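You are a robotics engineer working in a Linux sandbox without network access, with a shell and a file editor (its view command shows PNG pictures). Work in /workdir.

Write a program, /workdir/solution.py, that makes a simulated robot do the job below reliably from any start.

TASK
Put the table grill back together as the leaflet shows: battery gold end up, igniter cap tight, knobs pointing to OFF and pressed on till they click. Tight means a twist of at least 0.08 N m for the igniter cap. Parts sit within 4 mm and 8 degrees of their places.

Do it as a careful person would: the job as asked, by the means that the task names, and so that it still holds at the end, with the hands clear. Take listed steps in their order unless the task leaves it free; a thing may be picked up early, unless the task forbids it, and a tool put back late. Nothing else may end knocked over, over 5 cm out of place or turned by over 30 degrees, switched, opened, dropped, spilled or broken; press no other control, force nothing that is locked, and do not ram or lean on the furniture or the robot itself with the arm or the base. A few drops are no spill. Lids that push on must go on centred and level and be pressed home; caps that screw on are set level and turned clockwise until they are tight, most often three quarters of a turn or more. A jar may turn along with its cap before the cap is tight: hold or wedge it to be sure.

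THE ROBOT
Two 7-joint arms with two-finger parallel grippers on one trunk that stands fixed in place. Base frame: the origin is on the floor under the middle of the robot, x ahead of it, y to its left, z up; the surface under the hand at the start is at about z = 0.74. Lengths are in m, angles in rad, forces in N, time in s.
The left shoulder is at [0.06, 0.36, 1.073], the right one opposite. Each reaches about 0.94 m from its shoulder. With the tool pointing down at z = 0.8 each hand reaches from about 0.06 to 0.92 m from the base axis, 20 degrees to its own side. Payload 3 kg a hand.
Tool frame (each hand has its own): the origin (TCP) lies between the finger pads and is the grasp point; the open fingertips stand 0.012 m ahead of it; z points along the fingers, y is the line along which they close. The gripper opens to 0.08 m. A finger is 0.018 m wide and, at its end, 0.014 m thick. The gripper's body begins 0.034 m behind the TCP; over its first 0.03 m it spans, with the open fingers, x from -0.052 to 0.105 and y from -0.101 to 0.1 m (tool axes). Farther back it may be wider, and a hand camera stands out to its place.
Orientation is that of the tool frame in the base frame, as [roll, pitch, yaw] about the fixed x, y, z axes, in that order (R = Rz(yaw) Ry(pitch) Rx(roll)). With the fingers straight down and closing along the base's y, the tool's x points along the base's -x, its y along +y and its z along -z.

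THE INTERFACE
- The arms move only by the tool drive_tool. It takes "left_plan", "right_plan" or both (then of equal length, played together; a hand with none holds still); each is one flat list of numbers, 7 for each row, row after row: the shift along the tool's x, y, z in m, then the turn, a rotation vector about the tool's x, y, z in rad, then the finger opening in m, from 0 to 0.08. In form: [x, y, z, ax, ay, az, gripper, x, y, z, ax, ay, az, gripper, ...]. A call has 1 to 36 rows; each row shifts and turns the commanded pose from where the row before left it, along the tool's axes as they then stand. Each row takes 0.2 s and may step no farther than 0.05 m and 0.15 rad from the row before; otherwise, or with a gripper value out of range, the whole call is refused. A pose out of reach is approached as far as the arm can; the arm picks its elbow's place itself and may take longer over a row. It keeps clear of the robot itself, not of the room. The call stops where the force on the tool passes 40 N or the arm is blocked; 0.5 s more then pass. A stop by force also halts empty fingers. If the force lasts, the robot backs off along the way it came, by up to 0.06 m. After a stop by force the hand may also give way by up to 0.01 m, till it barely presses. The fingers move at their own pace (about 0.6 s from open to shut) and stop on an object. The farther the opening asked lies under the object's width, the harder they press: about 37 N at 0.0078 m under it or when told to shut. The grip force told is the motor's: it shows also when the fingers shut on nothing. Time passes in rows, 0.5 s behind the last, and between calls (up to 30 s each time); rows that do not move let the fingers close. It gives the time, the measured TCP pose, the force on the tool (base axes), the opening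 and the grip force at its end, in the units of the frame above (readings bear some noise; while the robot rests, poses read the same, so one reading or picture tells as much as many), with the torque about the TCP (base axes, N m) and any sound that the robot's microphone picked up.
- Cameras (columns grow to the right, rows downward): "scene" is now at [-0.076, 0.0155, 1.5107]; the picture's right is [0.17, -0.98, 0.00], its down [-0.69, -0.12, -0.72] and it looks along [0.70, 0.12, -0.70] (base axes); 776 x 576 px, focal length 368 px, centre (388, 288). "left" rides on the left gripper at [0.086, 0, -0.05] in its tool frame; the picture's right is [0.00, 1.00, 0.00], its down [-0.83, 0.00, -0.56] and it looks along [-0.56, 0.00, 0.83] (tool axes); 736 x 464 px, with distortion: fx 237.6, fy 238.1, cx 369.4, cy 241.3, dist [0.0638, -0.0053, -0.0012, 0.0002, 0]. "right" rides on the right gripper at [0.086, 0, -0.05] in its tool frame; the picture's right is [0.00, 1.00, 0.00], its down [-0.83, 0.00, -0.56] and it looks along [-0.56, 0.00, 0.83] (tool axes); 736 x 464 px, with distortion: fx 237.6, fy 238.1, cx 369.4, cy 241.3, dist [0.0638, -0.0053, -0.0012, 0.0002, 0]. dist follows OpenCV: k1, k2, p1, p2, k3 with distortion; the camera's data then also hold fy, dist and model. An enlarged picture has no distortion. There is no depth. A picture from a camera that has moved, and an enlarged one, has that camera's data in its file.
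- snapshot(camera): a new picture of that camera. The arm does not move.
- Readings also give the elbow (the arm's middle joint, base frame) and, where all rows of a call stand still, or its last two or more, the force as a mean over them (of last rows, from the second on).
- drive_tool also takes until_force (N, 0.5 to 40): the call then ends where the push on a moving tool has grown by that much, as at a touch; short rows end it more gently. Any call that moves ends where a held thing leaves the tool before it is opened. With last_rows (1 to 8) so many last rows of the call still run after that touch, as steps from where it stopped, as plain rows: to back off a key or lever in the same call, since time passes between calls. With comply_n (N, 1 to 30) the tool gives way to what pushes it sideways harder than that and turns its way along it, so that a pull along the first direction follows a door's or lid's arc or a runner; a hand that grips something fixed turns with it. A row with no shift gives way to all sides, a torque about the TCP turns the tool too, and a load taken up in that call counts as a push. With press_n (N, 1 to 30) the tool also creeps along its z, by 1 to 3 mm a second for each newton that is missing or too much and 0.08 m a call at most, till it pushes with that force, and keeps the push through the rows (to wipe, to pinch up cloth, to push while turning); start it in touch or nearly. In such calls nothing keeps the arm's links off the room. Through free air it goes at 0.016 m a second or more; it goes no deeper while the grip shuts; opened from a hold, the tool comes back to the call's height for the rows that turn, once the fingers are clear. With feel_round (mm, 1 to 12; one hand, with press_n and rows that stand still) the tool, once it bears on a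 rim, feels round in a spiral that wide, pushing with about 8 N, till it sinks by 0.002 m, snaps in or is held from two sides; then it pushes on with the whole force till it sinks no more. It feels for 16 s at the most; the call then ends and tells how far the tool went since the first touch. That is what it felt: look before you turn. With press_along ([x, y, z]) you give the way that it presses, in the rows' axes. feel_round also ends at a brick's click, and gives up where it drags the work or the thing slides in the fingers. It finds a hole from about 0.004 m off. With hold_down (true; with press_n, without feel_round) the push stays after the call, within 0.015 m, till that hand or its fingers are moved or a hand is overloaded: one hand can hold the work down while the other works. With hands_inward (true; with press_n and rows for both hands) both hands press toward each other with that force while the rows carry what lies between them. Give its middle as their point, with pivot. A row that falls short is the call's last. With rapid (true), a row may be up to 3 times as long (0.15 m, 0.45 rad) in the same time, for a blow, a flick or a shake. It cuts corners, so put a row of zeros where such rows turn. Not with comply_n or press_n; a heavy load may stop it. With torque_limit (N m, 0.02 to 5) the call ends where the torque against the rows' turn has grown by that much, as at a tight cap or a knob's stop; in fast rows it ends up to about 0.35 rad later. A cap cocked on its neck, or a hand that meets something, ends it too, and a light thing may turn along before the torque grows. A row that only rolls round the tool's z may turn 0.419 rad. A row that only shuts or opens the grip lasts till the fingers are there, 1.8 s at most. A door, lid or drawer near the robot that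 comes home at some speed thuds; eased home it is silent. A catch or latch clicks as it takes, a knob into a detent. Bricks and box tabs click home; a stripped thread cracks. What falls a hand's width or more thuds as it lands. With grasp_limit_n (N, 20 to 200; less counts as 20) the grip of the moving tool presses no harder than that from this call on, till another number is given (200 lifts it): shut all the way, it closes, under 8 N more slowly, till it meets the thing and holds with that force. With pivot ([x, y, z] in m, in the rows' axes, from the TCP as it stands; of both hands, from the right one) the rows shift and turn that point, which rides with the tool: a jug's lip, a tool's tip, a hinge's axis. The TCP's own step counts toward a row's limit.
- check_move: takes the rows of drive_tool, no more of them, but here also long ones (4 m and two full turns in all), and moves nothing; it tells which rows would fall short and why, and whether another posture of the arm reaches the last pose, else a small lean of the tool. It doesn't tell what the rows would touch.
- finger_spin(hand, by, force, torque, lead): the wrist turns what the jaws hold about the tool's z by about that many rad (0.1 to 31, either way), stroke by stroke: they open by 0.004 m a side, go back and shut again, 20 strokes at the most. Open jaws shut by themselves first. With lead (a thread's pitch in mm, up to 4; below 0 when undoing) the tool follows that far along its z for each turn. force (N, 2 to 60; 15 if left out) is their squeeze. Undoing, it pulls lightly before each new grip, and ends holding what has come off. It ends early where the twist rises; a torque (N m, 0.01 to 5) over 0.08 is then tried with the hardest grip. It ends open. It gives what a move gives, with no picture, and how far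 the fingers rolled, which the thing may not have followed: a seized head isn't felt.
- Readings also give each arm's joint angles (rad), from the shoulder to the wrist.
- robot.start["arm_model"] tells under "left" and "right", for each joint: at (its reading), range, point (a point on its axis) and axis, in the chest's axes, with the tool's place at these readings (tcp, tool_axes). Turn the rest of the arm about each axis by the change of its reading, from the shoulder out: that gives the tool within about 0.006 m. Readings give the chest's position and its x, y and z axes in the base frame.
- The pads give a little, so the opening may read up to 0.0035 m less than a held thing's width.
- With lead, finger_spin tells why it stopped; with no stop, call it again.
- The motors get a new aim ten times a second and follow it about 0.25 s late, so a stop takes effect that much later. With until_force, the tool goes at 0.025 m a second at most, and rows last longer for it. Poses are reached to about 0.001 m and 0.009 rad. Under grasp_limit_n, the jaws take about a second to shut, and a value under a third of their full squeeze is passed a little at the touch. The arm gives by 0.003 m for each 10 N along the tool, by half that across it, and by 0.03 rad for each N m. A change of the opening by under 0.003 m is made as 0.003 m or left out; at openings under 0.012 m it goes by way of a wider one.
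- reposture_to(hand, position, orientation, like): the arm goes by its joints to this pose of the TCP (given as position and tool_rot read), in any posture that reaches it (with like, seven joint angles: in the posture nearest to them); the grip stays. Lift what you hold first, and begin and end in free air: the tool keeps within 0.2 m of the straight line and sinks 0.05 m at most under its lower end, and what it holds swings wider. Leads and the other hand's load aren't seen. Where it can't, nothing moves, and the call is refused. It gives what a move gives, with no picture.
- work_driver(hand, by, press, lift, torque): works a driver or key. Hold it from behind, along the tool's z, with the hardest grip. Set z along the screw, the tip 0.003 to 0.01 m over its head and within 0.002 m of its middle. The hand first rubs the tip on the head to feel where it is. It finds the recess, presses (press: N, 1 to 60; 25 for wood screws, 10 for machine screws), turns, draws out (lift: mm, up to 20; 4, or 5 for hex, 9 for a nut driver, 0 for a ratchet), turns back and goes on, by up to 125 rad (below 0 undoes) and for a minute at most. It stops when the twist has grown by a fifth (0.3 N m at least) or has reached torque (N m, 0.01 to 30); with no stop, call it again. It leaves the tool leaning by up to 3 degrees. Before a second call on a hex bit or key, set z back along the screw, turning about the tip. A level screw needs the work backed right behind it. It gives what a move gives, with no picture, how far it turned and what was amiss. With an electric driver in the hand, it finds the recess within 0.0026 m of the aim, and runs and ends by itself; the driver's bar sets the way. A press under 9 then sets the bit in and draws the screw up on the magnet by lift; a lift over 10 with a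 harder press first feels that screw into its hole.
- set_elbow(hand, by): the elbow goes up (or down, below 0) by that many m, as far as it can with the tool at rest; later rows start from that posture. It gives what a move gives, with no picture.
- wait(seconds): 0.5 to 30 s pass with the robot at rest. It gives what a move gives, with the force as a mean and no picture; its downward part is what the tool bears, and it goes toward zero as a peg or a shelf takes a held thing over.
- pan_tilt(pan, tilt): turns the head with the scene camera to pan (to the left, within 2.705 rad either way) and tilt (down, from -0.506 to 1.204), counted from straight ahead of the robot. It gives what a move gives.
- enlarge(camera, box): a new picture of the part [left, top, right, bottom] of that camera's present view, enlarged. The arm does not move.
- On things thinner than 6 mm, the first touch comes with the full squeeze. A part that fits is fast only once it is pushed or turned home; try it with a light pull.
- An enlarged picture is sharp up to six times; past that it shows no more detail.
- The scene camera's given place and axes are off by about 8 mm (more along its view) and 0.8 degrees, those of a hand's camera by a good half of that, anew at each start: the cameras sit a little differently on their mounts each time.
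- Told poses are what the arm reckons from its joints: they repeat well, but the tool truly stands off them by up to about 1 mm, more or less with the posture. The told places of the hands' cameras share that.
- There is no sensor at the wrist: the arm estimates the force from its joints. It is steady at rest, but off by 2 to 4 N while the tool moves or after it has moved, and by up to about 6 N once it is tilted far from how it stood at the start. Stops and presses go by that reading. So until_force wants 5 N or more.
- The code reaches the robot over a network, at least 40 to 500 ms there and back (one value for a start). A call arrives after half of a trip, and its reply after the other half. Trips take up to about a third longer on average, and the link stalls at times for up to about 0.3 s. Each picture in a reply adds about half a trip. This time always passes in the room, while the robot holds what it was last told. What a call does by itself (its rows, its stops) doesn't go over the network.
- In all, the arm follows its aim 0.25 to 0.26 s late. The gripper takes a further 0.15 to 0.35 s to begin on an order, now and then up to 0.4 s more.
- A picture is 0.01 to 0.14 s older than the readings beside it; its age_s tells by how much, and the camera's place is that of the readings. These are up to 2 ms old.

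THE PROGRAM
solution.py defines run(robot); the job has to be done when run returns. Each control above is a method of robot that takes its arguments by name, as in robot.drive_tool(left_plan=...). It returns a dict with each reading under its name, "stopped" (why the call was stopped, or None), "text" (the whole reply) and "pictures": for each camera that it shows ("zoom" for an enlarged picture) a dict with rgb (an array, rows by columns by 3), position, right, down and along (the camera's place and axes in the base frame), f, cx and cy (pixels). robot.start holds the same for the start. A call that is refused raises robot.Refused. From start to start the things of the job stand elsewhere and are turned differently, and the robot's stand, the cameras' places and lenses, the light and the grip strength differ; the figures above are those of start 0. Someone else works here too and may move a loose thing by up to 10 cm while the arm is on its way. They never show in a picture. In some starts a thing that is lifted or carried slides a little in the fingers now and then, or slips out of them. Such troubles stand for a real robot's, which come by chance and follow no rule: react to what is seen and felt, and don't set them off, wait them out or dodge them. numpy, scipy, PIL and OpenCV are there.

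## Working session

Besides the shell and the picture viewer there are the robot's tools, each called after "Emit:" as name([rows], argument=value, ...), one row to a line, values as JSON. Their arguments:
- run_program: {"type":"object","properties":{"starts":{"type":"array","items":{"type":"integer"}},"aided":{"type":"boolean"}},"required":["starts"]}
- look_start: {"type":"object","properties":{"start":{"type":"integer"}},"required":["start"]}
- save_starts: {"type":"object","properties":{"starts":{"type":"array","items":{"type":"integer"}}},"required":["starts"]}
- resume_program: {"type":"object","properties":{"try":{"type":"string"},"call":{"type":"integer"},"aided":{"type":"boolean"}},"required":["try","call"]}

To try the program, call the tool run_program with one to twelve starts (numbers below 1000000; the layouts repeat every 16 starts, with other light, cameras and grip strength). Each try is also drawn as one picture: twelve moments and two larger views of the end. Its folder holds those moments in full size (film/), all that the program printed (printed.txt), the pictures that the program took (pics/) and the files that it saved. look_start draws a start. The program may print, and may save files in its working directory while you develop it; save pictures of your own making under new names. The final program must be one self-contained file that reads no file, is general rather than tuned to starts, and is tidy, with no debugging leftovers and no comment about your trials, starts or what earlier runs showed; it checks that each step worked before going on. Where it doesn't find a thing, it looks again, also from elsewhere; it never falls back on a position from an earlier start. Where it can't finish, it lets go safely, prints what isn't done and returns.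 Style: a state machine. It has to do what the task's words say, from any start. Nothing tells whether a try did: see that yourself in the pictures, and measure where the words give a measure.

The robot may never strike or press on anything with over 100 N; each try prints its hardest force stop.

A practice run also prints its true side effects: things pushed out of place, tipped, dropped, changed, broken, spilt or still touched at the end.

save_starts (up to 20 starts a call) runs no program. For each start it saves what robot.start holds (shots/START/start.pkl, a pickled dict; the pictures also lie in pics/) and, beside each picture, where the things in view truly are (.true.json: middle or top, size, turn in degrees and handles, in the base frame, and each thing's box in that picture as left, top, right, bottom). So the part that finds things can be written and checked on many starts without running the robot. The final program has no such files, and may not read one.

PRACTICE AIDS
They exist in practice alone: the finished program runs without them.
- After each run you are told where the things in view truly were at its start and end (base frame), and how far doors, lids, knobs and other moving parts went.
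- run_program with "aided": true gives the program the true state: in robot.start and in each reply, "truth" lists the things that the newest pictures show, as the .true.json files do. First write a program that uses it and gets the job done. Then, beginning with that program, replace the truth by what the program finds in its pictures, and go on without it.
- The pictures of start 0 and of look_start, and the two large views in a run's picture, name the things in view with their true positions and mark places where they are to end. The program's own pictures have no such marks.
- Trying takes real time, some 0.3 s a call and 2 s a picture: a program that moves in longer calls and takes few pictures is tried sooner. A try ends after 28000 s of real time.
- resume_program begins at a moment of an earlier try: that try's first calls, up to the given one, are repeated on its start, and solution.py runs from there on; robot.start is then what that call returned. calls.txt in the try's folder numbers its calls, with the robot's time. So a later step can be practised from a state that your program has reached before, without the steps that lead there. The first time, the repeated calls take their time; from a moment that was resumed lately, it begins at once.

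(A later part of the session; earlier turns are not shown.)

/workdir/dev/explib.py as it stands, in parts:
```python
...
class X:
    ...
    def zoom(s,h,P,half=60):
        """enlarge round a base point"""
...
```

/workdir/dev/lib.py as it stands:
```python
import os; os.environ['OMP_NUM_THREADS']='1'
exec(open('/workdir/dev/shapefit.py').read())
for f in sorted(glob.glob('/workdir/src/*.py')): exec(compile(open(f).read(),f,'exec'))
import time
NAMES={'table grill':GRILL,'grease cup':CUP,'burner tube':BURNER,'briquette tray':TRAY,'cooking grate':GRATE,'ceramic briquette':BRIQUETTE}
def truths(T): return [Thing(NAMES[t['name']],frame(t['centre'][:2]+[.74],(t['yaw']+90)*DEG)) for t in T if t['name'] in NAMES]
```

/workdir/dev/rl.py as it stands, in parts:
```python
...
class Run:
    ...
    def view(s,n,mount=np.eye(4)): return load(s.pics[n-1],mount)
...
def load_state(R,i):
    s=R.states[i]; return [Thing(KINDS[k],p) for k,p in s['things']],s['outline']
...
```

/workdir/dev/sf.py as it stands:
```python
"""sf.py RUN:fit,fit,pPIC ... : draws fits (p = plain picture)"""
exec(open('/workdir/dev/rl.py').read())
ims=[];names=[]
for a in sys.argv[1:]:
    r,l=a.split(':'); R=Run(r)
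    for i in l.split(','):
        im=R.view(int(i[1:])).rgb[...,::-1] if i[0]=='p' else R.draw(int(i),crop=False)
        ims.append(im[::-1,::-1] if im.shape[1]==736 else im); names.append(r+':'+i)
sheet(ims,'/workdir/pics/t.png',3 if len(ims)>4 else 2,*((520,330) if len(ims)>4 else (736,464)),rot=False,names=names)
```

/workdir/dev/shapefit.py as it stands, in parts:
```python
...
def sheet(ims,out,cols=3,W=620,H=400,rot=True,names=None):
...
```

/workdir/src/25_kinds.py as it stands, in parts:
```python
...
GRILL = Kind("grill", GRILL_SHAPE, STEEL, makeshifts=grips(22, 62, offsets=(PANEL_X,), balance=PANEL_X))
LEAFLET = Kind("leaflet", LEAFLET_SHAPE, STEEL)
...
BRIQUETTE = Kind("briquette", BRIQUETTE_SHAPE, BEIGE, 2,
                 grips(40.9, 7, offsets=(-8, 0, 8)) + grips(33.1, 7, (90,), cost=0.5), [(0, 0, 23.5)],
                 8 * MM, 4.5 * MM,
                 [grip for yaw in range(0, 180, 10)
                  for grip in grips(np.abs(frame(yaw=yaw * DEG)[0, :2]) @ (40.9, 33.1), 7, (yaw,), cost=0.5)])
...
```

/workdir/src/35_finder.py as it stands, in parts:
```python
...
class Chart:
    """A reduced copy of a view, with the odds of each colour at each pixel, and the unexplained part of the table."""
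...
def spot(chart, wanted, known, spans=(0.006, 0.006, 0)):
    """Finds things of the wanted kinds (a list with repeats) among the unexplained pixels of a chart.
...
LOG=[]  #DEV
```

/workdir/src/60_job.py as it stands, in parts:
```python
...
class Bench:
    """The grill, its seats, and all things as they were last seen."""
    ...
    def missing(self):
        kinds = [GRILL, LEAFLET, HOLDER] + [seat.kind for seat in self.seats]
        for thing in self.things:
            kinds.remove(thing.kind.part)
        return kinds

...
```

View /workdir/pics/t.png

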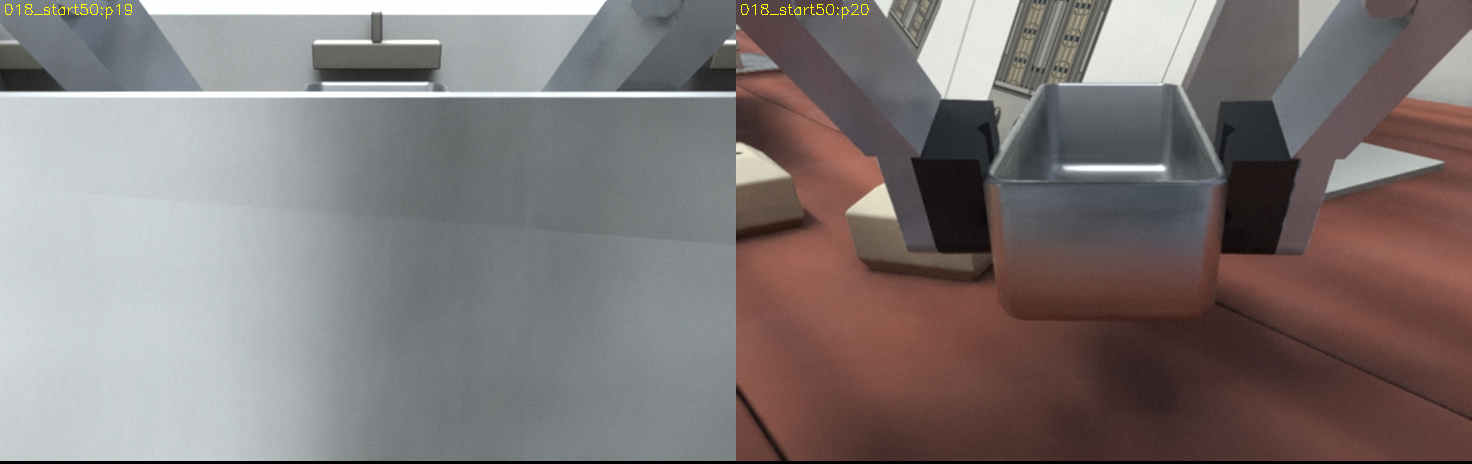

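Emit:
run_program(starts=[42,44,46,48,50])

```text
start 42: the program ran to its end; ended at 1654 s after 628 calls; force stops 0; side effects: none; picture: runs/020_start42/film.png
truly, at the start (base frame, m): table grill middle [0.74, 0.19, 0.788], turned -89.0 degrees; grease cup middle [0.821, -0.154, 0.751], turned -98.0 degrees; burner tube middle [0.58, 0.506, 0.75], turned -89.0 degrees; briquette tray middle [0.791, 0.555, 0.746], turned -86.0 degrees; cooking grate middle [0.625, 0.388, 0.757], turned -83.0 degrees; ceramic briquette middle [0.587, 0.011, 0.752], turned -107.0 degrees; ceramic briquette middle [0.662, -0.007, 0.752], turned -55.0 degrees; ceramic briquette middle [0.753, 0.01, 0.752], turned -103.0 degrees; ceramic briquette middle [0.866, 0.025, 0.752], turned -77.0 degrees; burner tube middle [0.577, 0.578, 0.75], turned -76.0 degrees; briquette tray middle [0.668, 0.689, 0.746], turned -104.0 degrees; cooking grate middle [0.838, 0.435, 0.757], turned -71.0 degrees; ceramic briquette middle [0.603, -0.073, 0.752], turned -95.0 degrees; ceramic briquette middle [0.66, -0.079, 0.752], turned -90.0 degrees; ceramic briquette middle [0.751, -0.077, 0.752], turned -76.0 degrees; ceramic briquette middle [0.817, -0.065, 0.752], turned -74.0 degrees
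truly, at the end (base frame, m): table grill middle [0.739, 0.19, 0.788], turned -89.0 degrees; grease cup middle [0.778, 0.191, 0.779], turned -89.0 degrees; burner tube middle [0.776, 0.248, 0.781], turned -89.0 degrees; briquette tray middle [0.778, 0.135, 0.801], turned -89.0 degrees; cooking grate middle [0.775, 0.248, 0.845], turned 91.0 degrees; ceramic briquette middle [0.758, 0.134, 0.811], turned -89.0 degrees; ceramic briquette middle [0.796, 0.135, 0.811], turned -89.0 degrees; ceramic briquette middle [0.755, 0.247, 0.811], turned -88.0 degrees; ceramic briquette middle [0.793, 0.249, 0.811], turned 91.0 degrees; burner tube middle [0.778, 0.134, 0.781], turned -89.0 degrees; briquette tray middle [0.775, 0.248, 0.801], turned -89.0 degrees; cooking grate middle [0.778, 0.134, 0.845], turned -89.0 degrees; ceramic briquette middle [0.835, 0.136, 0.811], turned -89.0 degrees; ceramic briquette middle [0.716, 0.246, 0.811], turned -88.0 degrees; ceramic briquette middle [0.832, 0.25, 0.811], turned -89.0 degrees; ceramic briquette middle [0.719, 0.133, 0.811], turned -89.0 degrees
grasp: something is in the way beside the grease cup
The grill is put together.

start 44: the program ran to its end; ended at 1399 s after 620 calls; force stops 0; side effects: none; picture: runs/020_start44/film.png
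truly, at the start (base frame, m): table grill middle [0.759, 0.132, 0.788], turned -102.0 degrees; grease cup middle [0.886, -0.22, 0.751], turned -87.0 degrees; burner tube middle [0.673, 0.441, 0.75], turned -88.0 degrees; briquette tray middle [0.848, 0.481, 0.746], turned -92.0 degrees; cooking grate middle [0.636, 0.343, 0.757], turned -88.0 degrees; ceramic briquette middle [0.632, -0.069, 0.752], turned -96.0 degrees; ceramic briquette middle [0.691, -0.055, 0.752], turned -82.0 degrees; ceramic briquette middle [0.761, -0.054, 0.752], turned -73.0 degrees; ceramic briquette middle [0.825, -0.059, 0.752], turned -71.0 degrees; burner tube middle [0.633, 0.484, 0.75], turned -82.0 degrees; briquette tray middle [0.767, 0.612, 0.746], turned -79.0 degrees; cooking grate middle [0.823, 0.359, 0.757], turned -80.0 degrees; ceramic briquette middle [0.622, -0.138, 0.752], turned -86.0 degrees; ceramic briquette middle [0.702, -0.133, 0.752], turned -51.0 degrees; ceramic briquette middle [0.76, -0.113, 0.752], turned -88.0 degrees; ceramic briquette middle [0.904, -0.085, 0.752], turned -115.0 degrees
truly, at the end (base frame, m): table grill middle [0.759, 0.132, 0.788], turned -102.0 degrees; grease cup middle [0.795, 0.123, 0.779], turned -101.0 degrees; burner tube middle [0.808, 0.18, 0.781], turned -101.0 degrees; briquette tray middle [0.806, 0.179, 0.801], turned -101.0 degrees; cooking grate middle [0.785, 0.068, 0.845], turned -102.0 degrees; ceramic briquette middle [0.863, 0.168, 0.811], turned -102.0 degrees; ceramic briquette middle [0.728, 0.079, 0.811], turned -101.0 degrees; ceramic briquette middle [0.765, 0.071, 0.811], turned -102.0 degrees; ceramic briquette middle [0.749, 0.19, 0.811], turned 79.0 degrees; burner tube middle [0.784, 0.068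, 0.781], turned -102.0 degrees; briquette tray middle [0.784, 0.068, 0.801], turned -101.0 degrees; cooking grate middle [0.808, 0.179, 0.845], turned 78.0 degrees; ceramic briquette middle [0.84, 0.056, 0.811], turned -101.0 degrees; ceramic briquette middle [0.804, 0.064, 0.811], turned 79.0 degrees; ceramic briquette middle [0.824, 0.175, 0.811], turned -101.0 degrees; ceramic briquette middle [0.787, 0.183, 0.811], turned 78.0 degrees
check_spot: the briquette is not where it was let go
The grill is put together.

start 46: the program ran to its end; ended at 1559 s after 722 calls; force stops 0; side effects: none; picture: runs/020_start46/film.png
truly, at the start (base frame, m): table grill middle [0.726, 0.216, 0.788], turned -84.0 degrees; grease cup middle [0.821, -0.128, 0.751], turned -89.0 degrees; burner tube middle [0.63, 0.493, 0.75], turned -81.0 degrees; briquette tray middle [0.809, 0.565, 0.746], turned -89.0 degrees; cooking grate middle [0.613, 0.397, 0.757], turned -82.0 degrees; ceramic briquette middle [0.628, 0.044, 0.752], turned -124.0 degrees; ceramic briquette middle [0.698, 0.021, 0.752], turned -68.0 degrees; ceramic briquette middle [0.762, 0.065, 0.752], turned -79.0 degrees; ceramic briquette middle [0.888, 0.07, 0.752], turned -96.0 degrees; burner tube middle [0.599, 0.543, 0.75], turned -87.0 degrees; briquette tray middle [0.734, 0.68, 0.746], turned -90.0 degrees; cooking grate middle [0.853, 0.442, 0.757], turned -68.0 degrees; ceramic briquette middle [0.626, -0.075, 0.752], turned -85.0 degrees; ceramic briquette middle [0.69, -0.041, 0.752], turned -85.0 degrees; ceramic briquette middle [0.835, 0.043, 0.752], turned -85.0 degrees; ceramic briquette middle [0.865, -0.049, 0.752], turned -60.0 degrees
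truly, at the end (base frame, m): table grill middle [0.726, 0.216, 0.788], turned -84.0 degrees; grease cup middle [0.763, 0.221, 0.779], turned 96.0 degrees; burner tube middle [0.757, 0.276, 0.781], turned -83.0 degrees; briquette tray middle [0.757, 0.276, 0.801], turned -83.0 degrees; cooking grate middle [0.757, 0.276, 0.845], turned 97.0 degrees; ceramic briquette middle [0.7, 0.268, 0.811], turned -83.0 degrees; ceramic briquette middle [0.75, 0.161, 0.811], turned 96.0 degrees; ceramic briquette middle [0.788, 0.164, 0.811], turned 96.0 degrees; ceramic briquette middle [0.776, 0.278, 0.811], turned 96.0 degrees; burner tube middle [0.77, 0.164, 0.781], turned -84.0 degrees; briquette tray middle [0.77, 0.163, 0.801], turned -84.0 degrees; cooking grate middle [0.771, 0.163, 0.845], turned -84.0 degrees; ceramic briquette middle [0.826, 0.169, 0.811], turned -84.0 degrees; ceramic briquette middle [0.713, 0.157, 0.811], turned -84.0 degrees; ceramic briquette middle [0.737, 0.274, 0.811], turned -83.0 degrees; ceramic briquette middle [0.813, 0.282, 0.811], turned 97.0 degrees
approach: the briquette is no longer where it was
check_spot: the briquette is not where it was let go
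check_spot: the briquette is not where it was let go
The grill is put together.

start 48: the program ran to its end; ended at 1237 s after 547 calls; force stops 0; side effects: none; picture: runs/020_start48/film.png
truly, at the start (base frame, m): table grill middle [0.749, 0.182, 0.788], turned -85.0 degrees; grease cup middle [0.914, -0.156, 0.751], turned -71.0 degrees; burner tube middle [0.611, 0.482, 0.75], turned -87.0 degrees; briquette tray middle [0.814, 0.496, 0.746], turned -74.0 degrees; cooking grate middle [0.627, 0.375, 0.757], turned -95.0 degrees; ceramic briquette middle [0.601, -0.051, 0.752], turned -91.0 degrees; ceramic briquette middle [0.576, 0.077, 0.752], turned -79.0 degrees; ceramic briquette middle [0.738, 0.001, 0.752], turned -84.0 degrees; ceramic briquette middle [0.812, -0.026, 0.752], turned -52.0 degrees; burner tube middle [0.627, 0.536, 0.75], turned -86.0 degrees; briquette tray middle [0.73, 0.622, 0.746], turned -64.0 degrees; cooking grate middle [0.857, 0.379, 0.757], turned -85.0 degrees; ceramic briquette middle [0.671, -0.016, 0.752], turned -91.0 degrees; ceramic briquette middle [0.682, -0.113, 0.752], turned -83.0 degrees; ceramic briquette middle [0.751, -0.09, 0.752], turned -76.0 degrees; ceramic briquette middle [0.809, -0.123, 0.752], turned -91.0 degrees
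truly, at the end (base frame, m): table grill middle [0.749, 0.182, 0.788], turned -85.0 degrees; grease cup middle [0.787, 0.185, 0.779], turned 95.0 degrees; burner tube middle [0.782, 0.242, 0.781], turned -85.0 degrees; briquette tray middle [0.781, 0.242, 0.801], turned -85.0 degrees; cooking grate middle [0.792, 0.128, 0.845], turned -86.0 degrees; ceramic briquette middle [0.848, 0.133, 0.811], turned -87.0 degrees; ceramic briquette middle [0.838, 0.247, 0.811], turned -85.0 degrees; ceramic briquette middle [0.8, 0.244, 0.811], turned -86.0 degrees; ceramic briquette middle [0.772, 0.127, 0.811], turned -85.0 degrees; burner tube middle [0.791, 0.128, 0.781], turned -85.0 degrees; briquette tray middle [0.791, 0.128, 0.801], turned -85.0 degrees; cooking grate middle [0.78, 0.242, 0.845], turned 95.0 degrees; ceramic briquette middle [0.761, 0.24, 0.811], turned -85.0 degrees; ceramic briquette middle [0.809, 0.131, 0.811], turned -85.0 degrees; ceramic briquette middle [0.723, 0.237, 0.811], turned 95.0 degrees; ceramic briquette middle [0.734, 0.123, 0.811], turned -85.0 degrees
grasp: something is in the way beside the knob
The grill is put together.

start 50: the program ran to its end; ended at 1674 s after 609 calls; force stops 0; side effects: none; picture: runs/020_start50/film.png
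truly, at the start (base frame, m): table grill middle [0.766, 0.048, 0.788], turned -109.0 degrees; grease cup middle [0.854, -0.342, 0.751], turned -87.0 degrees; burner tube middle [0.738, 0.383, 0.75], turned -101.0 degrees; briquette tray middle [0.922, 0.371, 0.746], turned -93.0 degrees; cooking grate middle [0.707, 0.293, 0.757], turned -95.0 degrees; ceramic briquette middle [0.598, -0.117, 0.752], turned -95.0 degrees; ceramic briquette middle [0.699, -0.134, 0.752], turned -101.0 degrees; ceramic briquette middle [0.778, -0.151, 0.752], turned -91.0 degrees; ceramic briquette middle [0.829, -0.161, 0.752], turned -98.0 degrees; burner tube middle [0.739, 0.444, 0.75], turned -92.0 degrees; briquette tray middle [0.814, 0.537, 0.746], turned -66.0 degrees; cooking grate middle [0.93, 0.252, 0.757], turned -92.0 degrees; ceramic briquette middle [0.624, -0.192, 0.752], turned -76.0 degrees; ceramic briquette middle [0.692, -0.223, 0.752], turned -98.0 degrees; ceramic briquette middle [0.762, -0.207, 0.752], turned -94.0 degrees; ceramic briquette middle [0.862, -0.242, 0.752], turned -60.0 degrees
truly, at the end (base frame, m): table grill middle [0.766, 0.048, 0.788], turned -109.0 degrees; grease cup middle [0.802, 0.037, 0.779], turned -109.0 degrees; burner tube middle [0.821, 0.09, 0.781], turned -108.0 degrees; briquette tray middle [0.819, 0.09, 0.801], turned -109.0 degrees; cooking grate middle [0.821, 0.089, 0.845], turned 71.0 degrees; ceramic briquette middle [0.838, 0.084, 0.811], turned -109.0 degrees; ceramic briquette middle [0.765, -0.011, 0.811], turned -109.0 degrees; ceramic briquette middle [0.801, 0.097, 0.811], turned 71.0 degrees; ceramic briquette middle [0.764, 0.109, 0.811], turned -109.0 degrees; burner tube middle [0.783, -0.017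, 0.781], turned -108.0 degrees; briquette tray middle [0.784, -0.017, 0.801], turned -108.0 degrees; cooking grate middle [0.785, -0.018, 0.845], turned -109.0 degrees; ceramic briquette middle [0.875, 0.072, 0.811], turned -109.0 degrees; ceramic briquette middle [0.839, -0.036, 0.811], turned 72.0 degrees; ceramic briquette middle [0.73, 0.001, 0.811], turned 72.0 degrees; ceramic briquette middle [0.802, -0.024, 0.811], turned -108.0 degrees
approach: the briquette is no longer where it was
carry: the grate has not arrived
The grill is put together.
```

```bash
cd /workdir; cat > dev/end.py <<'E'
"""end.py GLOB: the last scene zoom of each run"""
exec(open('/workdir/dev/rl.py').read())
ims=[];names=[]
for d in sorted(glob.glob('runs/'+sys.argv[1])):
    f=sorted(glob.glob(d+'/pics/*zoom.png'),key=lambda f:int(f.split('/')[-1].split('_')[0]))[-1]
    ims.append(cv2.imread(f)[40:440]); names.append(d[5:])
sheet(ims,'/workdir/pics/t.png',3,520,268,rot=False,names=names)
E
python3 dev/end.py '020*'; python3 dev/lg.py '020*' | grep -B1 -A1 -E '^==|!' | cut -c1-220
```

```text
== /workdir/runs/020_start42
 |FI .87 x-14 y7.3 z13.4 |SU .87 |SU .93 x-21.8 y9.8 z17.6 |SE .90 |SE .87 |SE .89 |SE .88 |SE .89 |SE .81 |SE .77 |SE .83 |SE .75 |SE .86 |SE .84
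--
61 grease cup l w36 l10 r0 x-31  up0 cpu 0 |AP .84
   ! c67 t197 l 10 uf z=33.9 w=47.6 F [0.3 0.5 2.5] e1.08 j3=0.4 stopped in row 9 (left hand): the force on the tool changed by as much as was asked; the commanded pose now lies on the row's line, as far 
   ! TROUBLE something is in the way beside the grease cup |SU .87 |SU .93 x-18 y-19.5 z17.4
76 grease cup l w36 l5 r0 x-30  up0 cpu 0 |AP .81 |CA .95 |AI .79 |CH .90 |CH .77 |CH .76 |CH .88 x-3.3 z3.5 P1 |CH .90 |CH .80 |CH .80 |CH .80
--
596 knob l w11 l20 r0 x-2  up0 cpu 0 |AP .93 |CA .97 |AI .78 y1.1 |CH .75 |CH .87 |RE .75 z1.1 |RE .84 |RE .96 y-1.2 z-2 |CH .95 |CH .83 |CH .81 |CH .81
== /workdir/runs/020_start44
 |FI .76 |SU .86 |SU .85
--
352 briq r w0 l24 r-30 x6  up0 RELAY cpu 2 |AP .79
   ! c358 t710 r 3 uf z=42.3 w=0 F [0.4 0.2 2.2] e1.04 j3=0.6 stopped in row 3 (right hand): the force on the tool changed by as much as was asked; the commanded pose now lies on the row's line, as far al |CH 7 x8.6 Y5.2
   ! TROUBLE the briquette is not where it was let go |SE .88 |SU .85 |SU .85
374 briq r w0 l31 r-23 x-6  up0 RELAY cpu 2 |AP .85 x3.7 y3.2
   ! c379 t756 r 3 uf z=41.3 w=0 F [0.5 -0.2 1.3] e1.04 j3=0.5 stopped in row 3 (right hand): the force on the tool changed by as much as was asked; the commanded pose now lies on the row's line, as far a |CH .87 x1.5
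384 briq r w41 l-0 r0 x0  up0 RELAY cpu 1 |AP .92 |CA .88 |CH .88
--
459 grate l w5 l-5 r0 x0  up0 cpu 0 |AP .78 |CA .70 x-1.1 |CA .69 x-1.1 |CA .55 x-14.4 P1.8 |CA .49 x11.5 z3.5 P1 |AI .82 y2 z2.2
   ! c473 t950 l 10 uf z=121.8 w=5.9 F [-1.3 0.3 0.7] e1.19 j3=0.6 stopped in row 10 (left hand): the force on the tool changed by as much as was asked; the commanded pose now lies on the row's line, as f |CA .69 |CA .69
490 battery r w14 l10 r0 x-1  up2 cpu 0 |AP .95 x3.2 |CA .98 |AI .76 |CH .74 |CH .99
--
592 knob l w11 l-0 r0 x0  up0 cpu 0 |AP .96 |CA .98 z1.3 |AI .84 z1 |CH .93 |CH .88 |RE .80 x1 y-1.3 |RE .85 |RE .97
== /workdir/runs/020_start46
 |FI .76 x15 y-5.7 z4 |SU .85 |SU .89
--
171 briq r w33 l-0 r0 x0  up0 RELAY cpu 3 |AP .19 x7.1 y19
   ! TROUBLE the briquette is no longer where it was |SE .87 x1.9 y-1.3 |SE .82 y-1.2 |SE .88 y-1.1 |SE .86 y-1.4 |SE .88 |SU .85 |SU .89
187 briq l w41 l-0 r0 x8  up2 cpu 2 |AP .89 |CA .95 |AI .86 |AI .95 x1 |CH .93 |CH .85 |CH .85 |CH .85
--
278 briq r w33 l-30 r0 x0  up0 RELAY cpu 2 |AP .87 |CA .83 x-1.1 P-2.3
   ! c291 t596 r 11 uf z=27.5 w=32.2 F [-1.0 0.1 1.6] e1.14 j3=0.4 stopped in row 11 (right hand): the force on the tool changed by as much as was asked; the commanded pose now lies on the row's line, as  |CH .79 |CH .79
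295 briq l w41 l-0 r0 x0  up2 cpu 2 |AP .84 |CA .92 |AI .77 |AI .99 |CH .85 |CH .84 |CH .85 |CH .85
--
346 briq l w0 l-20 r22 x-8  up0 RELAY cpu 3 |AP .92 |CH .12 x8.1 y7 Y1.7 |CH .22 x12.1 y-28.5 Y1.6
   ! TROUBLE the briquette is not where it was let go |SE .99 |SE .94 x1.2 |SU .85 |SU .90
369 briq l w0 l-20 r22 x-9  up0 RELAY cpu 3 |AP .92 |CH .12 x8.3 y7.7 Y-2.6 |CH .17 x12.9 y-26.7 Y-5.1
   ! TROUBLE the briquette is not where it was let go |SE .93 x1.9 y-1.6 Y1.7 |SE .92 x1.1 |SE .74 |SU .85 |SU .89
391 briq r w53 l-35 r0 x2  up0 RELAY cpu 1 |AP .87 |CH .84
--
694 knob l w11 l15 r0 x-1  up0 cpu 0 |AP .96 |CA .97 |AI .84 |CH .95 |CH .91 |RE .68 |RE .87
== /workdir/runs/020_start48
 |FI .87 x-1.1 z1.6 |SU .88 |SU .92 x-2.3 y-4.8 z-3.5
--
506 knob r w11 l-30 r0 x-2  up0 cpu 0 |AP .98
   ! c511 t1168 r 11 uf z=26.5 w=23.4 F [-1.0 1.0 0.] e1.23 j3=0.1 stopped in row 11 (right hand): the force on the tool changed by as much as was asked; the commanded pose now lies on the row's line, as 
   ! TROUBLE something is in the way beside the knob |SU .81 |SU .92 x-2.3 y-4.8 z-3.5
520 knob r w11 l30 r0 x-2  up0 cpu 0 |AP .94 |CA .99 x-1 |AI .81 x1.5 |CH .81 |CH .97 |RE .81 x-2.9 z-3 |RE .90
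== /workdir/runs/020_start50
 |FI .80 z1.8 |SU .86 |SU .84
--
349 briq l w41 l-0 r0 x8  up2 cpu 0 |AP 0
   ! TROUBLE the briquette is no longer where it was |SE .94 y-1 |SE .95 y-1.3 |SE .92 y-1.4 |SE .94 y-1.7 |SU .83 |SU .84
366 briq r w33 l15 r0 x-0  up0 RELAY cpu 1 |AP .79 |CA .88 P2 |CH .76 y-1.7 |CH .76 y-1.7
--
420 grate l w5 l10 r0 x13  up0 cpu 1 |AP .86
   ! c428 t1046 l 11 z=147.2 w=0 F [0.1 -0.4 -1.4] e1.26 j3=0.5 stopped in row 5 (left hand): the held thing left the tool; the commanded pose is now the measured one | stopped in row 5 (left hand): the h
   ! TROUBLE the grate has not arrived |SU .83 |SU .84
440 grate l w5 l15 r0 x1  up0 cpu 1 |AP .85 |CA .81 z-1 |AI .78 x1.1 y-2.1 |CH .74 |CH .81 |CH .83 |CH .81 y-1
--
575 knob r w11 l-20 r0 x-2  up0 cpu 0 |AP .97 |CA .87 x-1.1 z2.9 P-2.4 |AI .94
   ! c591 t1627 r 10 {'press_n': 12, 'feel_round': 3} z=92.6 w=11.3 F [-2.3 1.3 0.4] e1.12 j3=0.3 stopped in row 10 (right hand): it sank and bears again, or is held from two sides; the commanded pose is  |CH .94 |CH .74
```

View /workdir/pics/t.png

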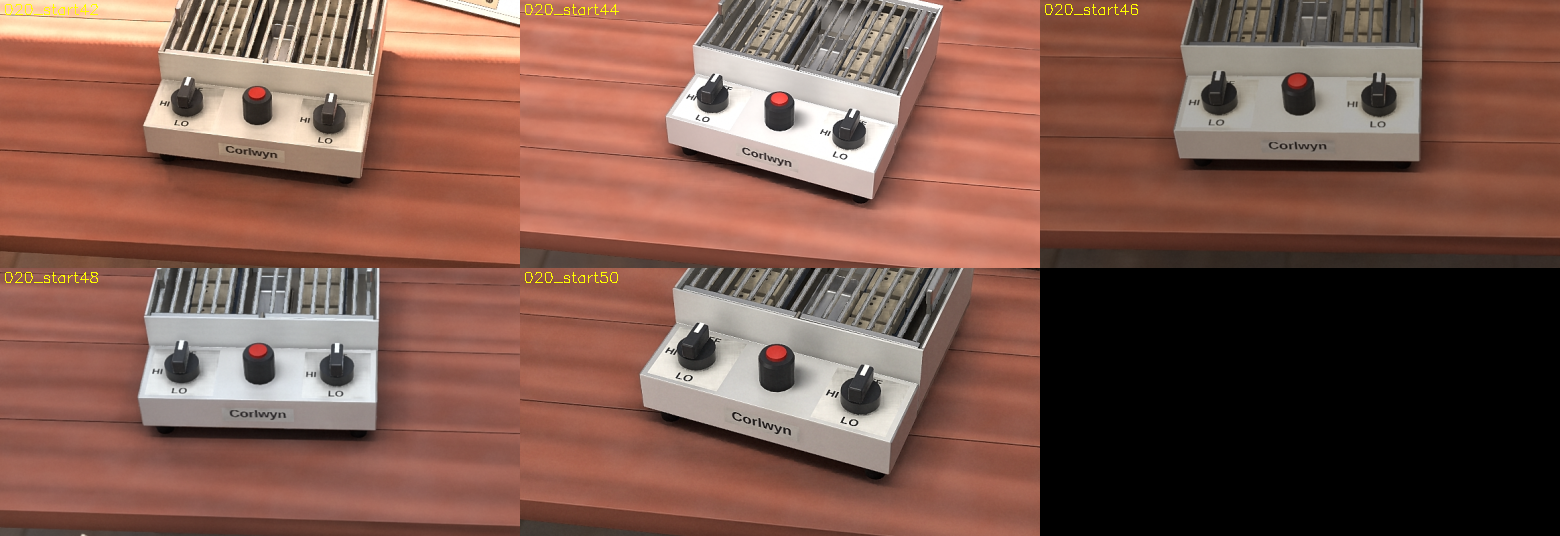

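```bash
cd /workdir; python3 dev/lg.py 020_start46 346 360 | cut -c1-170; python3 dev/lg.py 020_start42 61 68 | cut -c1-170|grep -v fit;  grep -n "missing" runs/020_start42/log.txt | head -8 | cut -c1-300; grep -h -A1 "c511 " runs/020_start48/log.txt | cut -c1-100; for d in runs/01[48]* runs/020*; do python3 dev/lg.py ${d#runs/} | grep -A2 ' w0 ' | tr '\n' ' ' | grep -o '[a-z]* [lr] w0 l[-0-9]* r[-0-9]*\|TROUBLE the [a-z]* \(is not where\|has not fol\)' | tr '\n' ';' | sed "s|^|${d#runs/} |; s|$|\n|"; done
```

```text
CHOOSE after call 346
 MOVE briquette l w0 l-20 r22 x-8 (0.828,039 h-105 c0.7)->(0.636,031 h-105 c1.4) up0 RELAY cpu 3
APPROACH after call 346
 c347 t716 l 24 z=103.6 w=0 F [0.4 0.1 -0.1] e1.14 j3=0 err [0.2 -0.8 -0.5] [6.0 -3.0 1.]
 fit136 pic87 briquette s=0.92 mm [-0.3 0.1 0 ] deg [0 0 0.1]
 fit137 pic87 briquette s=0.82 mm [0.9 0.3 0 ] deg [0 0 0.1]
SLIDE after call 349
 c350 t721 l 14 uf z=42.4 w=0 F [-0.5 0.6 0 ] e1.09 j3=0 err [0 0.4 0.3] [-4.0 4.0 1.]
 c351 t722 l 3 uf z=38.7 w=0 F [-2.1 2.5 4.0 ] e1.09 j3=0 err [0 -0.5 1.6] [-3.0 -5.0 -8.]
 c352 t724 l 10 {'press_n': 8} z=38.6 w=0 F [-3.3 3.7 8.2] e1.09 j3=0
 c353 t730 l 26 {'press_n': 8} z=18.0 w=0 F [9.0 4.8 6.8] e1.21 j3=-0.1 err [2.8 1.9 -20.6] [0 -7.0 5.]
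 c354 t732 l 5 z=78.0 w=0 F [0.9 -0.1 -1.2] e1.25 j3=-0.1 err [-3.0 -1.8 -5.0 ] [-2.0 11.0 -1.]
CHECK_SPOT after call 354
 fit138 pic88 briquette s=0.12 mm [8.1 7.0 0 ] deg [0 0 1.7]
 fit139 pic88 briquette s=0.22 mm [12.1 -28.5 0.1] deg [0 0 1.6]
 TROUBLE the briquette is not where it was let go
RECOVER after call 356
SEARCH after call 357
 c358 t739 l 15 z=169.8 w=0 F [0.7 -2.5 -3.0 ] e1.25 j3=0.2 err [0.6 -0.5 0.2] [4.0 -3.0 -2.]
 fit140 pic89 knob s=0.99 mm [0.3 0.2 -0.2] deg [0 0 -0.]
 fit141 pic89 knob s=0.94 mm [1.2 0.6 0.1] deg [0 0 -0.1]
 missing ['briquette'] [('briquette', 0.8, 1.29, 0.95, [0.836, 043, 0.74, 0], 'te:1.29/0.95 -z:1.21/0.80 +x:1.04/0.67')] cpu 3
SEARCH after call 360
 missing ['briquette'] [] cpu 0
SURVEY after call 360

CHOOSE after call 61
 MOVE grease cup l w36 l10 r0 x-31 (0.588,-0.246 h15 c1.1)->(0.748,0.189 h1 c0.5) up0 cpu 0
APPROACH after call 61
 c62 t181 r 20 z=378.3 w=47.6 F [0.9 -0.5 -1.2] e1.37 j3=0.1 err [0 -1.1 -2.4] [8.0 -3.0 5.]
 c63 t189 l 32 z=85.0 w=47.6 F [0.4 0.6 0.7] e1.12 j3=0.4 err [-0.5 0.2 -1.8] [4.0 0 -1.]
GRASP after call 65
 c66 t194 l 10 uf z=41.7 w=47.6 F [-0.1 1.0 1.5] e1.09 j3=0.4 err [-0.3 -0.5 -0.2] [2.0 0 -4.]
 c67 t197 l 10 uf z=33.9 w=47.6 F [0.3 0.5 2.5] e1.08 j3=0.4 stopped in row 9 (left hand): the force on the tool changed by as much as was asked; the commanded pose now l
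 TROUBLE something is in the way beside the grease cup
RECOVER after call 67
SEARCH after call 68
 missing [] [] cpu 0
SURVEY after call 68
49:  missing ['briquette', 'briquette'] [('briquette', 0.36, 0.87, 0.73, [0.867, 0.024, 0.74, 0]), ('briquette', 0.21, 0.93, 0.77, [0.867, 0.024, 0.74, 0]), ('briquette', 0.35, 0.95, 0.73, [0.867, 0.024, 0.74, 0]), ('briquette', 0.2, 0.95, 0.73, [0.867, 0.024, 0.74, 0]), ('briquette', 0.19, 0.95, 0.
55:  missing ['briquette', 'briquette'] [('briquette', 0.65, 1.12, 0.83, [0.948, -0.361, 0.74, 0], 'te:1.12/0.83 +x:1.11/0.84 te:0.99/0.80'), ('briquette -z', 0.35, 0.95, 0.77, [0.905, -0.33, 0.74, 0], '-z:0.95/0.77 te:0.76/0.70 +x:0.74/0.59'), ('briquette -z', 0.22, 0.88, 0.72, [0.904, -0.325, 0.74
68:  missing [] [('briquette', 0.9, np.float32(1.57), 0.86, [0.755, 0.01, 0.74, 0], 'te:1.57/0.86 -z:1.10/0.58 +x:0.86/0.50'), ('briquette', 0.84, np.float32(1.54), 0.85, [0.819, -0.067, 0.74, 0], 'te:1.54/0.85 -z:1.07/0.60 +x:1.07/0.60')] cpu 6
70:  missing [] [] cpu 0
124:  missing [] [] cpu 0
130:  missing [] [('briquette', 0.36, 0.87, 0.72, [0.867, 0.024, 0.74, 0]), ('briquette', 0.21, 0.93, 0.77, [0.867, 0.024, 0.74, 0]), ('briquette', 0.35, 0.95, 0.73, [0.867, 0.024, 0.74, 0]), ('briquette', 0.2, 0.95, 0.73, [0.867, 0.024, 0.74, 0]), ('briquette', 0.2, 0.95, 0.73, [0.867, 0.024, 0.74,
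132:  missing [] [] cpu 0
700:  missing ['briquette'] [('grate', 0.49, 1.27, 0.9, [0.738, 0.525, 0.74, 0])] cpu 17
  c511 t1168 r 11 {'until_force': 8} z=26.5 w=23.4 F [-1.  1.  0.] e1.23 j3=0.1 stopped in row 11 (r
     err [-0.6  0.  -1. ] [2. 1. 4.]
014_start17 grate l w0 l-0 r0;
014_start18 grate l w0 l6 r10;
014_start21 grate l w0 l-0 r0;grate l w0 l-0 r0;
014_start22 grate l w0 l4 r4;
014_start24 grate l w0 l-0 r0;
014_start25 grate l w0 l-0 r0;
014_start28 grate l w0 l-0 r0;
014_start29 grate l w0 l-0 r0;
014_start30 grate l w0 l-0 r0;
014_start31 grate l w0 l-0 r0;
018_start40 grate l w0 l-0 r0;
018_start41 grate l w0 l-0 r0;
018_start43 grate l w0 l-0 r0;grate l w0 l-0 r0;
018_start45 grate l w0 l-0 r0;
018_start47 grate l w0 l-0 r0;
018_start48 grate l w0 l-0 r0;
018_start49 grate l w0 l-0 r0;
018_start51 grate l w0 l-0 r0;
020_start44 briq r w0 l24 r-30;TROUBLE the briquette is not where;briq r w0 l31 r-23;grate l w0 l-0 r0;
020_start46 briq l w0 l-20 r22;TROUBLE the briquette is not where;briq l w0 l-20 r22;TROUBLE the briquette is not where;grate l w0 l-0 r0;
020_start48 grate l w0 l-0 r0;
020_start50 briq r w0 l-0 r0;grate l w0 l6 r10;
```

```bash
cd /workdir; for d in runs/013*; do grep -h "MOVE briquette . w0\|not followed" $d/log.txt | cut -c1-40 | tr -s ' ' | tr '\n' ';' | sed "s|^|${d#runs/} |; s|$|\n|"; done | cut -c1-400; python3 dev/lg.py 020_start50 | grep 'briq r w0'; sed -n '49,70p;700,704p' runs/020_start42/log.txt | cut -c1-130; python3 dev/sf.py 020_start42:p14,p15,p16,p17
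```

```text
013_start1  MOVE briquette r w0 l21 r-4 x-5 (0.805;
013_start12  MOVE briquette r w0 l6 r-10 x-3 (0.823;
013_start2  MOVE briquette r w0 l-0 r0 x-0 (0.779,;
013_start5  MOVE briquette r w0 l5 r-16 x-4 (0.825; MOVE briquette r w0 l16 r-4 x-3 (0.824;
013_start6  MOVE briquette r w0 l-12 r6 x-1 (0.780; MOVE briquette r w0 l7 r-23 x-6 (0.891; TROUBLE the briquette has not followed; MOVE briquette r w0 l5 r-17 x-5 (0.891; TROUBLE the briquette has not followed; MOVE briquette r w0 l5 r-17 x-5 (0.891; TROUBLE the briquette has not followed; MOVE briquette r w0 l9 r-16 x-4 (0.888; TROUBLE the briquette has not followed;
013_start8  MOVE briquette r w0 l17 r-14 x2 (0.850; TROUBLE the briquette has not followed; MOVE briquette r w0 l2 r-21 x-3 (0.851; TROUBLE the briquette has not followed; MOVE briquette r w0 l17 r-14 x3 (0.852;
013_start9  MOVE briquette l w0 l6 r-26 x7 (0.846,; TROUBLE the briquette has not followed; MOVE briquette l w0 l6 r-26 x7 (0.846,; TROUBLE the briquette has not followed; MOVE briquette l w0 l6 r-26 x7 (0.846,; TROUBLE the briquette has not followed; MOVE briquette l w0 l6 r-26 x7 (0.846,; TROUBLE the briquette has not followed;
287 briq r w0 l-0 r0 x0  up0 RELAY cpu 4 |AP .88 |CH .83
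  missing ['briquette', 'briquette'] [('briquette', 0.36, 0.87, 0.73, [0.867, 0.024, 0.74, 0]), ('briquette', 0.21, 0.93, 0.77, [0
SEARCH after call 39
  c40 t110 r 18  z=171.0 w=20.3 F [-0.2 -1.4 -2.3] e1.35 j3=0.4  right joints allow a turn about the tool's z of: [2.793, -3.491]
     err [-1.1  0.3  1. ] [-3.  3.  0.]
   fit18 pic18 igniter cap s=0.90 mm [ 0.4 -0.1 -0.3] deg [0. 0. 0.]
   fit19 pic18 knob s=0.87 mm [ 0.3 -0.3 -0.7] deg [0.  0.  0.1]
  missing ['briquette', 'briquette'] [('briquette', 0.65, 1.12, 0.83, [0.948, -0.361, 0.74, 0], 'te:1.12/0.83 +x:1.11/0.84 te:0.99
SEARCH after call 42
  c43 t139 r 12  z=171.0 w=20.3 F [0.8 0.  0.9] e1.33 j3=0.2  right joints allow a turn about the tool's z of: [1.571, -4.887]
     err [-0.3  0.3  1. ] [ 1. -4.  3.]
   fit20 pic19 igniter cap s=0.89 mm [ 0.3 -0.1 -0.3] deg [0. 0. 0.]
   fit21 pic19 knob s=0.88 mm [0.3 0.1 0.1] deg [0.  0.  0.1]
   fit22 pic19 knob s=0.89 mm [ 0.5 -0.2  0.1] deg [0.  0.  0.3]
   fit23 pic19 briquette s=0.81 mm [ 0.1  0.1 -0. ] deg [ 0.   0.  -0.3]
   fit24 pic19 briquette s=0.77 mm [0.1 0.1 0.2] deg [0.  0.  0.4]
   fit25 pic19 briquette s=0.83 mm [ 0.2  0.1 -0.2] deg [0.  0.  0.1]
   fit26 pic19 briquette s=0.75 mm [ 0.1 -0.2  0.3] deg [ 0.   0.  -0.2]
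   fit27 pic19 briquette s=0.86 mm [ 0.1  0.1 -0.1] deg [ 0.  0. -0.]
   fit28 pic19 briquette s=0.84 mm [-0.2 -0.   0.2] deg [0. 0. 0.]
  missing [] [('briquette', 0.9, np.float32(1.57), 0.86, [0.755, 0.01, 0.74, 0], 'te:1.57/0.86 -z:1.10/0.58 +x:0.86/0.50'), ('briq
SEARCH after call 45
  missing [] [] cpu 0
  missing ['briquette'] [('grate', 0.49, 1.27, 0.9, [0.738, 0.525, 0.74, 0])] cpu 17
SEARCH after call 372
  c373 t870 r 21  z=170.9 w=45.5 F [ 1.4 -0.1 -1.7] e1.37 j3=0.4  right joints allow a turn about the tool's z of: [4.363, -2.094]
     err [-0.8  0.7  0.9] [ 0. -5.  5.]
   fit166 pic99 igniter cap s=0.87 mm [-0.  -0.7 -0.5] deg [0. 0. 0.]
```

View /workdir/pics/t.png

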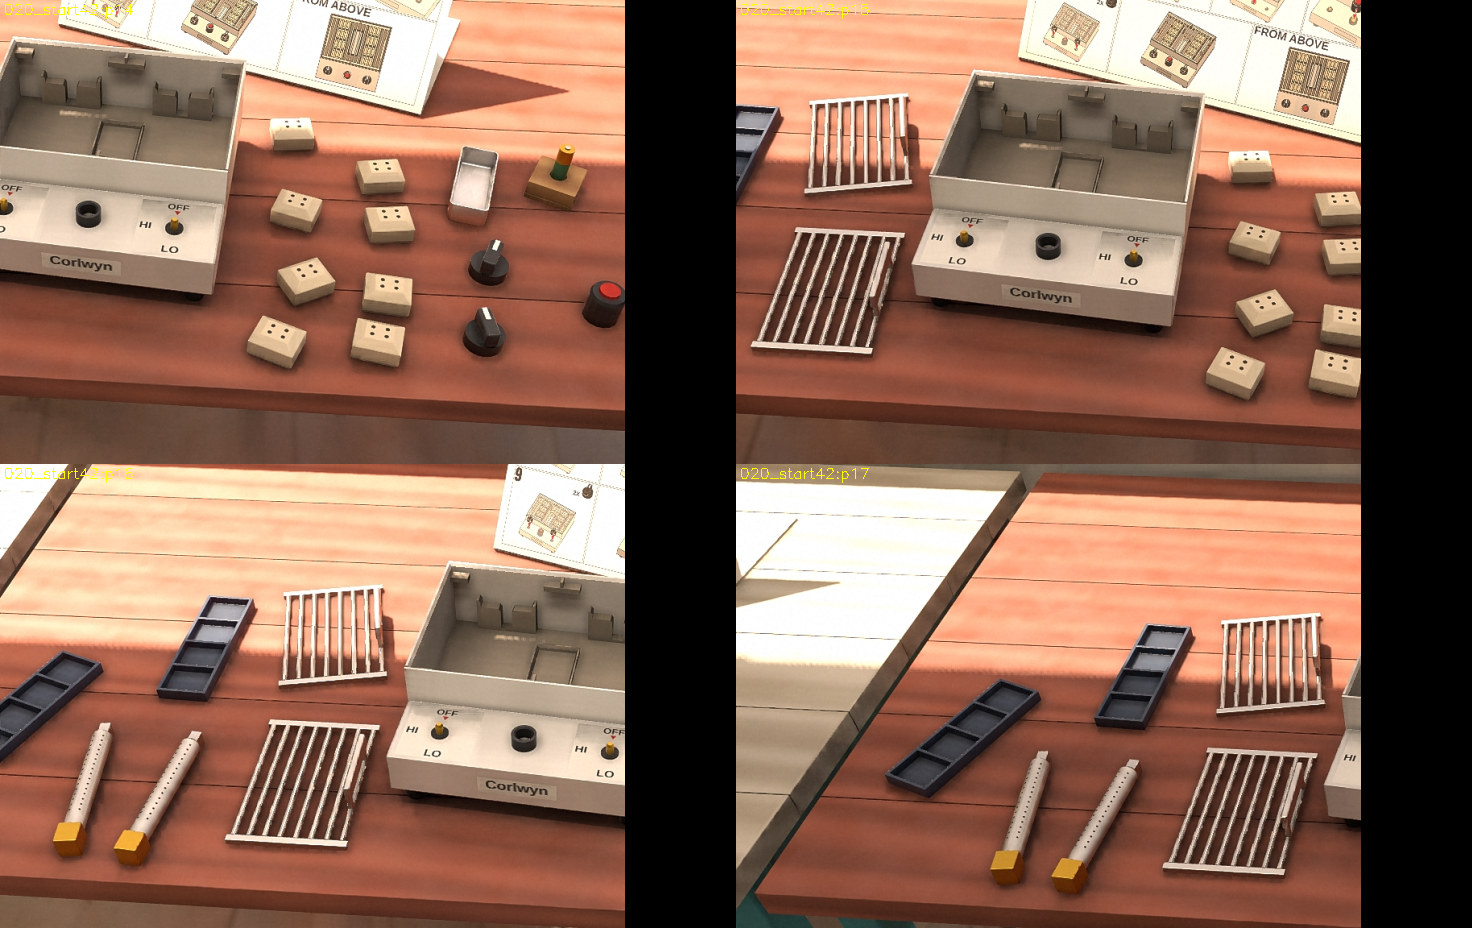

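```bash
cd /workdir; cat > /tmp/b.py <<'E'
exec(open('/workdir/dev/rl.py').read())
R=Run('020_start42'); st=R.states[0]; T,o=load_state(R,0)
b=Bench(); b.grill=T[0]; b.things=[t for t in T if t.kind in(GRILL,LEAFLET)]; ims=[]
PAL=np.array([[40,60,120],[200,200,200],[150,220,250],[200,80,0],[0,0,0],[0,200,255],[0,0,255],[0,200,0],[0,120,160]])
for n in (13,14,15):
    LOG.clear(); c=Chart(R.view(n,st['mounts']['scene']),o); 
    if n==14: ims.append(np.uint8(np.tensordot(c.odds,PAL,(0,0))))
    f=spot(c,b.missing(),b.things); b.things+=f; print(n,[t.log[1:] for t in f if t.kind is BRIQUETTE],'\n  rej',[l for l in LOG if l[0]=='briquette'])
v=R.view(18,st['mounts']['right']); ims.append(v.rgb[::-1,::-1,::-1])
sheet(ims,'/workdir/pics/t.png',2,736,520,rot=False,names=['a','b'])
E
python3 /tmp/b.py | cut -c1-1500; sed -n '55p' runs/020_start42/log.txt | cut -c1-700
```

```text
13 [] 
  rej [('briquette', 0.95, 0.41, 0.22, [1.079, -0.274, 0.74, 0]), ('briquette', 0.94, 0.0, 0.0, False), ('briquette', 0.93, 0.41, 0.22, [1.079, -0.274, 0.74, 0]), ('briquette', 0.93, 0.38, 0.15, [0.99, -0.311, 0.74, 0]), ('briquette', 0.93, 0.37, 0.15, [0.989, -0.281, 0.74, 0]), ('briquette', 0.92, 0.0, 0.0, False), ('briquette', 0.92, 0.42, 0.19, [1.076, -0.261, 0.74, 0]), ('briquette', 0.92, 0.49, 0.28, [0.904, -0.284, 0.74, 0]), ('briquette', 0.92, 0.38, 0.15, [0.99, -0.311, 0.74, 0]), ('briquette', 0.91, 0.0, 0.0, False), ('briquette', 0.91, 0.43, 0.23, [1.076, -0.278, 0.74, 0]), ('briquette', 0.91, 0.49, 0.27, [0.905, -0.284, 0.74, 0]), ('briquette', 0.91, 0.61, 0.37, [1.059, -0.333, 0.74, 0]), ('briquette', 0.9, 0.42, 0.18, [0.953, -0.241, 0.74, 0]), ('briquette', 0.9, 0.45, 0.22, [0.925, -0.184, 0.74, 0]), ('briquette', 0.89, 0.42, 0.21, [0.951, -0.24, 0.74, 0]), ('briquette', 0.89, 0.55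, 0.36, [0.907, -0.307, 0.74, 0]), ('briquette', 0.89, 0.45, 0.28, [1.076, -0.229, 0.74, 0]), ('briquette', 0.88, 0.47, 0.21, [0.913, -0.162, 0.74, 0]), ('briquette', 0.88, 0.4, 0.23, [1.029, -0.251, 0.74, 0]), ('briquette', 0.87, 0.64, 0.41, [0.914, -0.363, 0.74, 0]), ('briquette', 0.87, 0.46, 0.29, [1.076, -0.228, 0.74, 0]), ('briquette', 0.86, 0.63, 0.33, [0.878, 0.065, 0.74, 0]), ('briquette', 0.86, 0.7, 0.37, [1.047, -0.157, 0.74, 0]), ('briquette', 0.36, 0.87, 0.73, [0.867, 0.024, 0.74, 0]), ('briquette', 0.23, 0.63, 0.35, [0.874, 0.068, 0.74, 0]), ('briquette', 0.21, 0.93, 0.77, 
14 [(0.85, 1.39, 0.84, [0.588, 0.011, 0.74, 0]), (0.85, 1.43, 0.89, [0.604, -0.073, 0.74, 0]), (0.83, 1.38, 0.84, [0.661, -0.079, 0.74, 0]), (0.82, 1.34, 0.81, [0.664, -0.007, 0.74, 0]), (0.78, 1.27, 0.75, [0.752, -0.077, 0.74, 0])] 
  rej [('briquette', 0.93, 0.0, 0.0, False), ('briquette', 0.91, 0.0, 0.0, False), ('briquette', 0.84, 0.43, 0.18, [1.11, -0.304, 0.74, 0]), ('briquette', 0.83, 0.46, 0.18, [0.99, -0.293, 0.74, 0]), ('briquette', 0.83, 0.0, 0.0, False), ('briquette', 0.83, 0.0, 0.0, False), ('briquette', 0.83, 0.29, 0.12, [1.105, -0.26, 0.74, 0]), ('briquette', 0.82, 0.45, 0.15, [0.99, -0.292, 0.74, 0]), ('briquette', 0.82, 0.51, 0.23, [0.916, -0.287, 0.74, 0]), ('briquette', 0.8, 0.45, 0.24, [1.104, -0.302, 0.74, 0]), ('briquette', 0.8, 0.45, 0.16, [0.915, -0.287, 0.74, 0]), ('briquette', 0.8, 0.52, 0.28, [0.915, 0.065, 0.74, 0]), ('briquette', 0.79, 0.55, 0.29, [0.916, -0.167, 0.74, 0]), ('briquette', 0.78, 0.5, 0.3, [0.917, -0.192, 0.74, 0]), ('briquette', 0.78, 0.51, 0.32, [1.055, -0.299, 0.74, 0]), ('briquette', 0.35, 0.95, 0.73, [0.867, 0.024, 0.74, 0]), ('briquette', 0.2, 0.95, 0.73, [0.867, 0.024, 0.74, 0]), ('briquette', 0.19, 0.95, 0.72, [0.867, 0.024, 0.74, 0]), ('briquette',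 0.18, 0.63, 0.35, [1.048, -0.154, 0.74, 0])]
15 [(0.31, 1.08, 0.71, [0.867, 0.024, 0.74, 0])] 
  rej [('briquette', 0.9, 0.55, 0.31, [1.056, 0.558, 0.74, 0]), ('briquette', 0.89, 0.0, 0.0, False), ('briquette', 0.88, 0.0, 0.0, False), ('briquette', 0.88, 0.0, 0.0, False), ('briquette', 0.87, 0.0, 0.0, False), ('briquette', 0.87, 0.0, 0.0, False), ('briquette', 0.85, 0.0, 0.0, False), ('briquette', 0.85, 0.0, 0.0, False), ('briquette', 0.85, 0.52, 0.3, [1.058, 0.561, 0.74, 0]), ('briquette', 0.84, 0.0, 0.0, False), ('briquette', 0.84, 0.0, 0.0, False), ('briquette', 0.84, 0.0, 0.0, False), ('briquette', 0.83, 0.0, 0.0, False), ('briquette', 0.82, 0.51, 0.31, [1.058, 0.555, 0.74, 0]), ('briquette', 0.82, 0.48, 0.26, [0.931, 0.537, 0.74, 0])]
  missing ['briquette', 'briquette'] [('briquette', 0.65, 1.12, 0.83, [0.948, -0.361, 0.74, 0], 'te:1.12/0.83 +x:1.11/0.84 te:0.99/0.80'), ('briquette -z', 0.35, 0.95, 0.77, [0.905, -0.33, 0.74, 0], '-z:0.95/0.77 te:0.76/0.70 +x:0.74/0.59'), ('briquette -z', 0.22, 0.88, 0.72, [0.904, -0.325, 0.74, 0], '-z:0.88/0.72 +x:0.76/0.62 +x:0.74/0.71')] cpu 24
```

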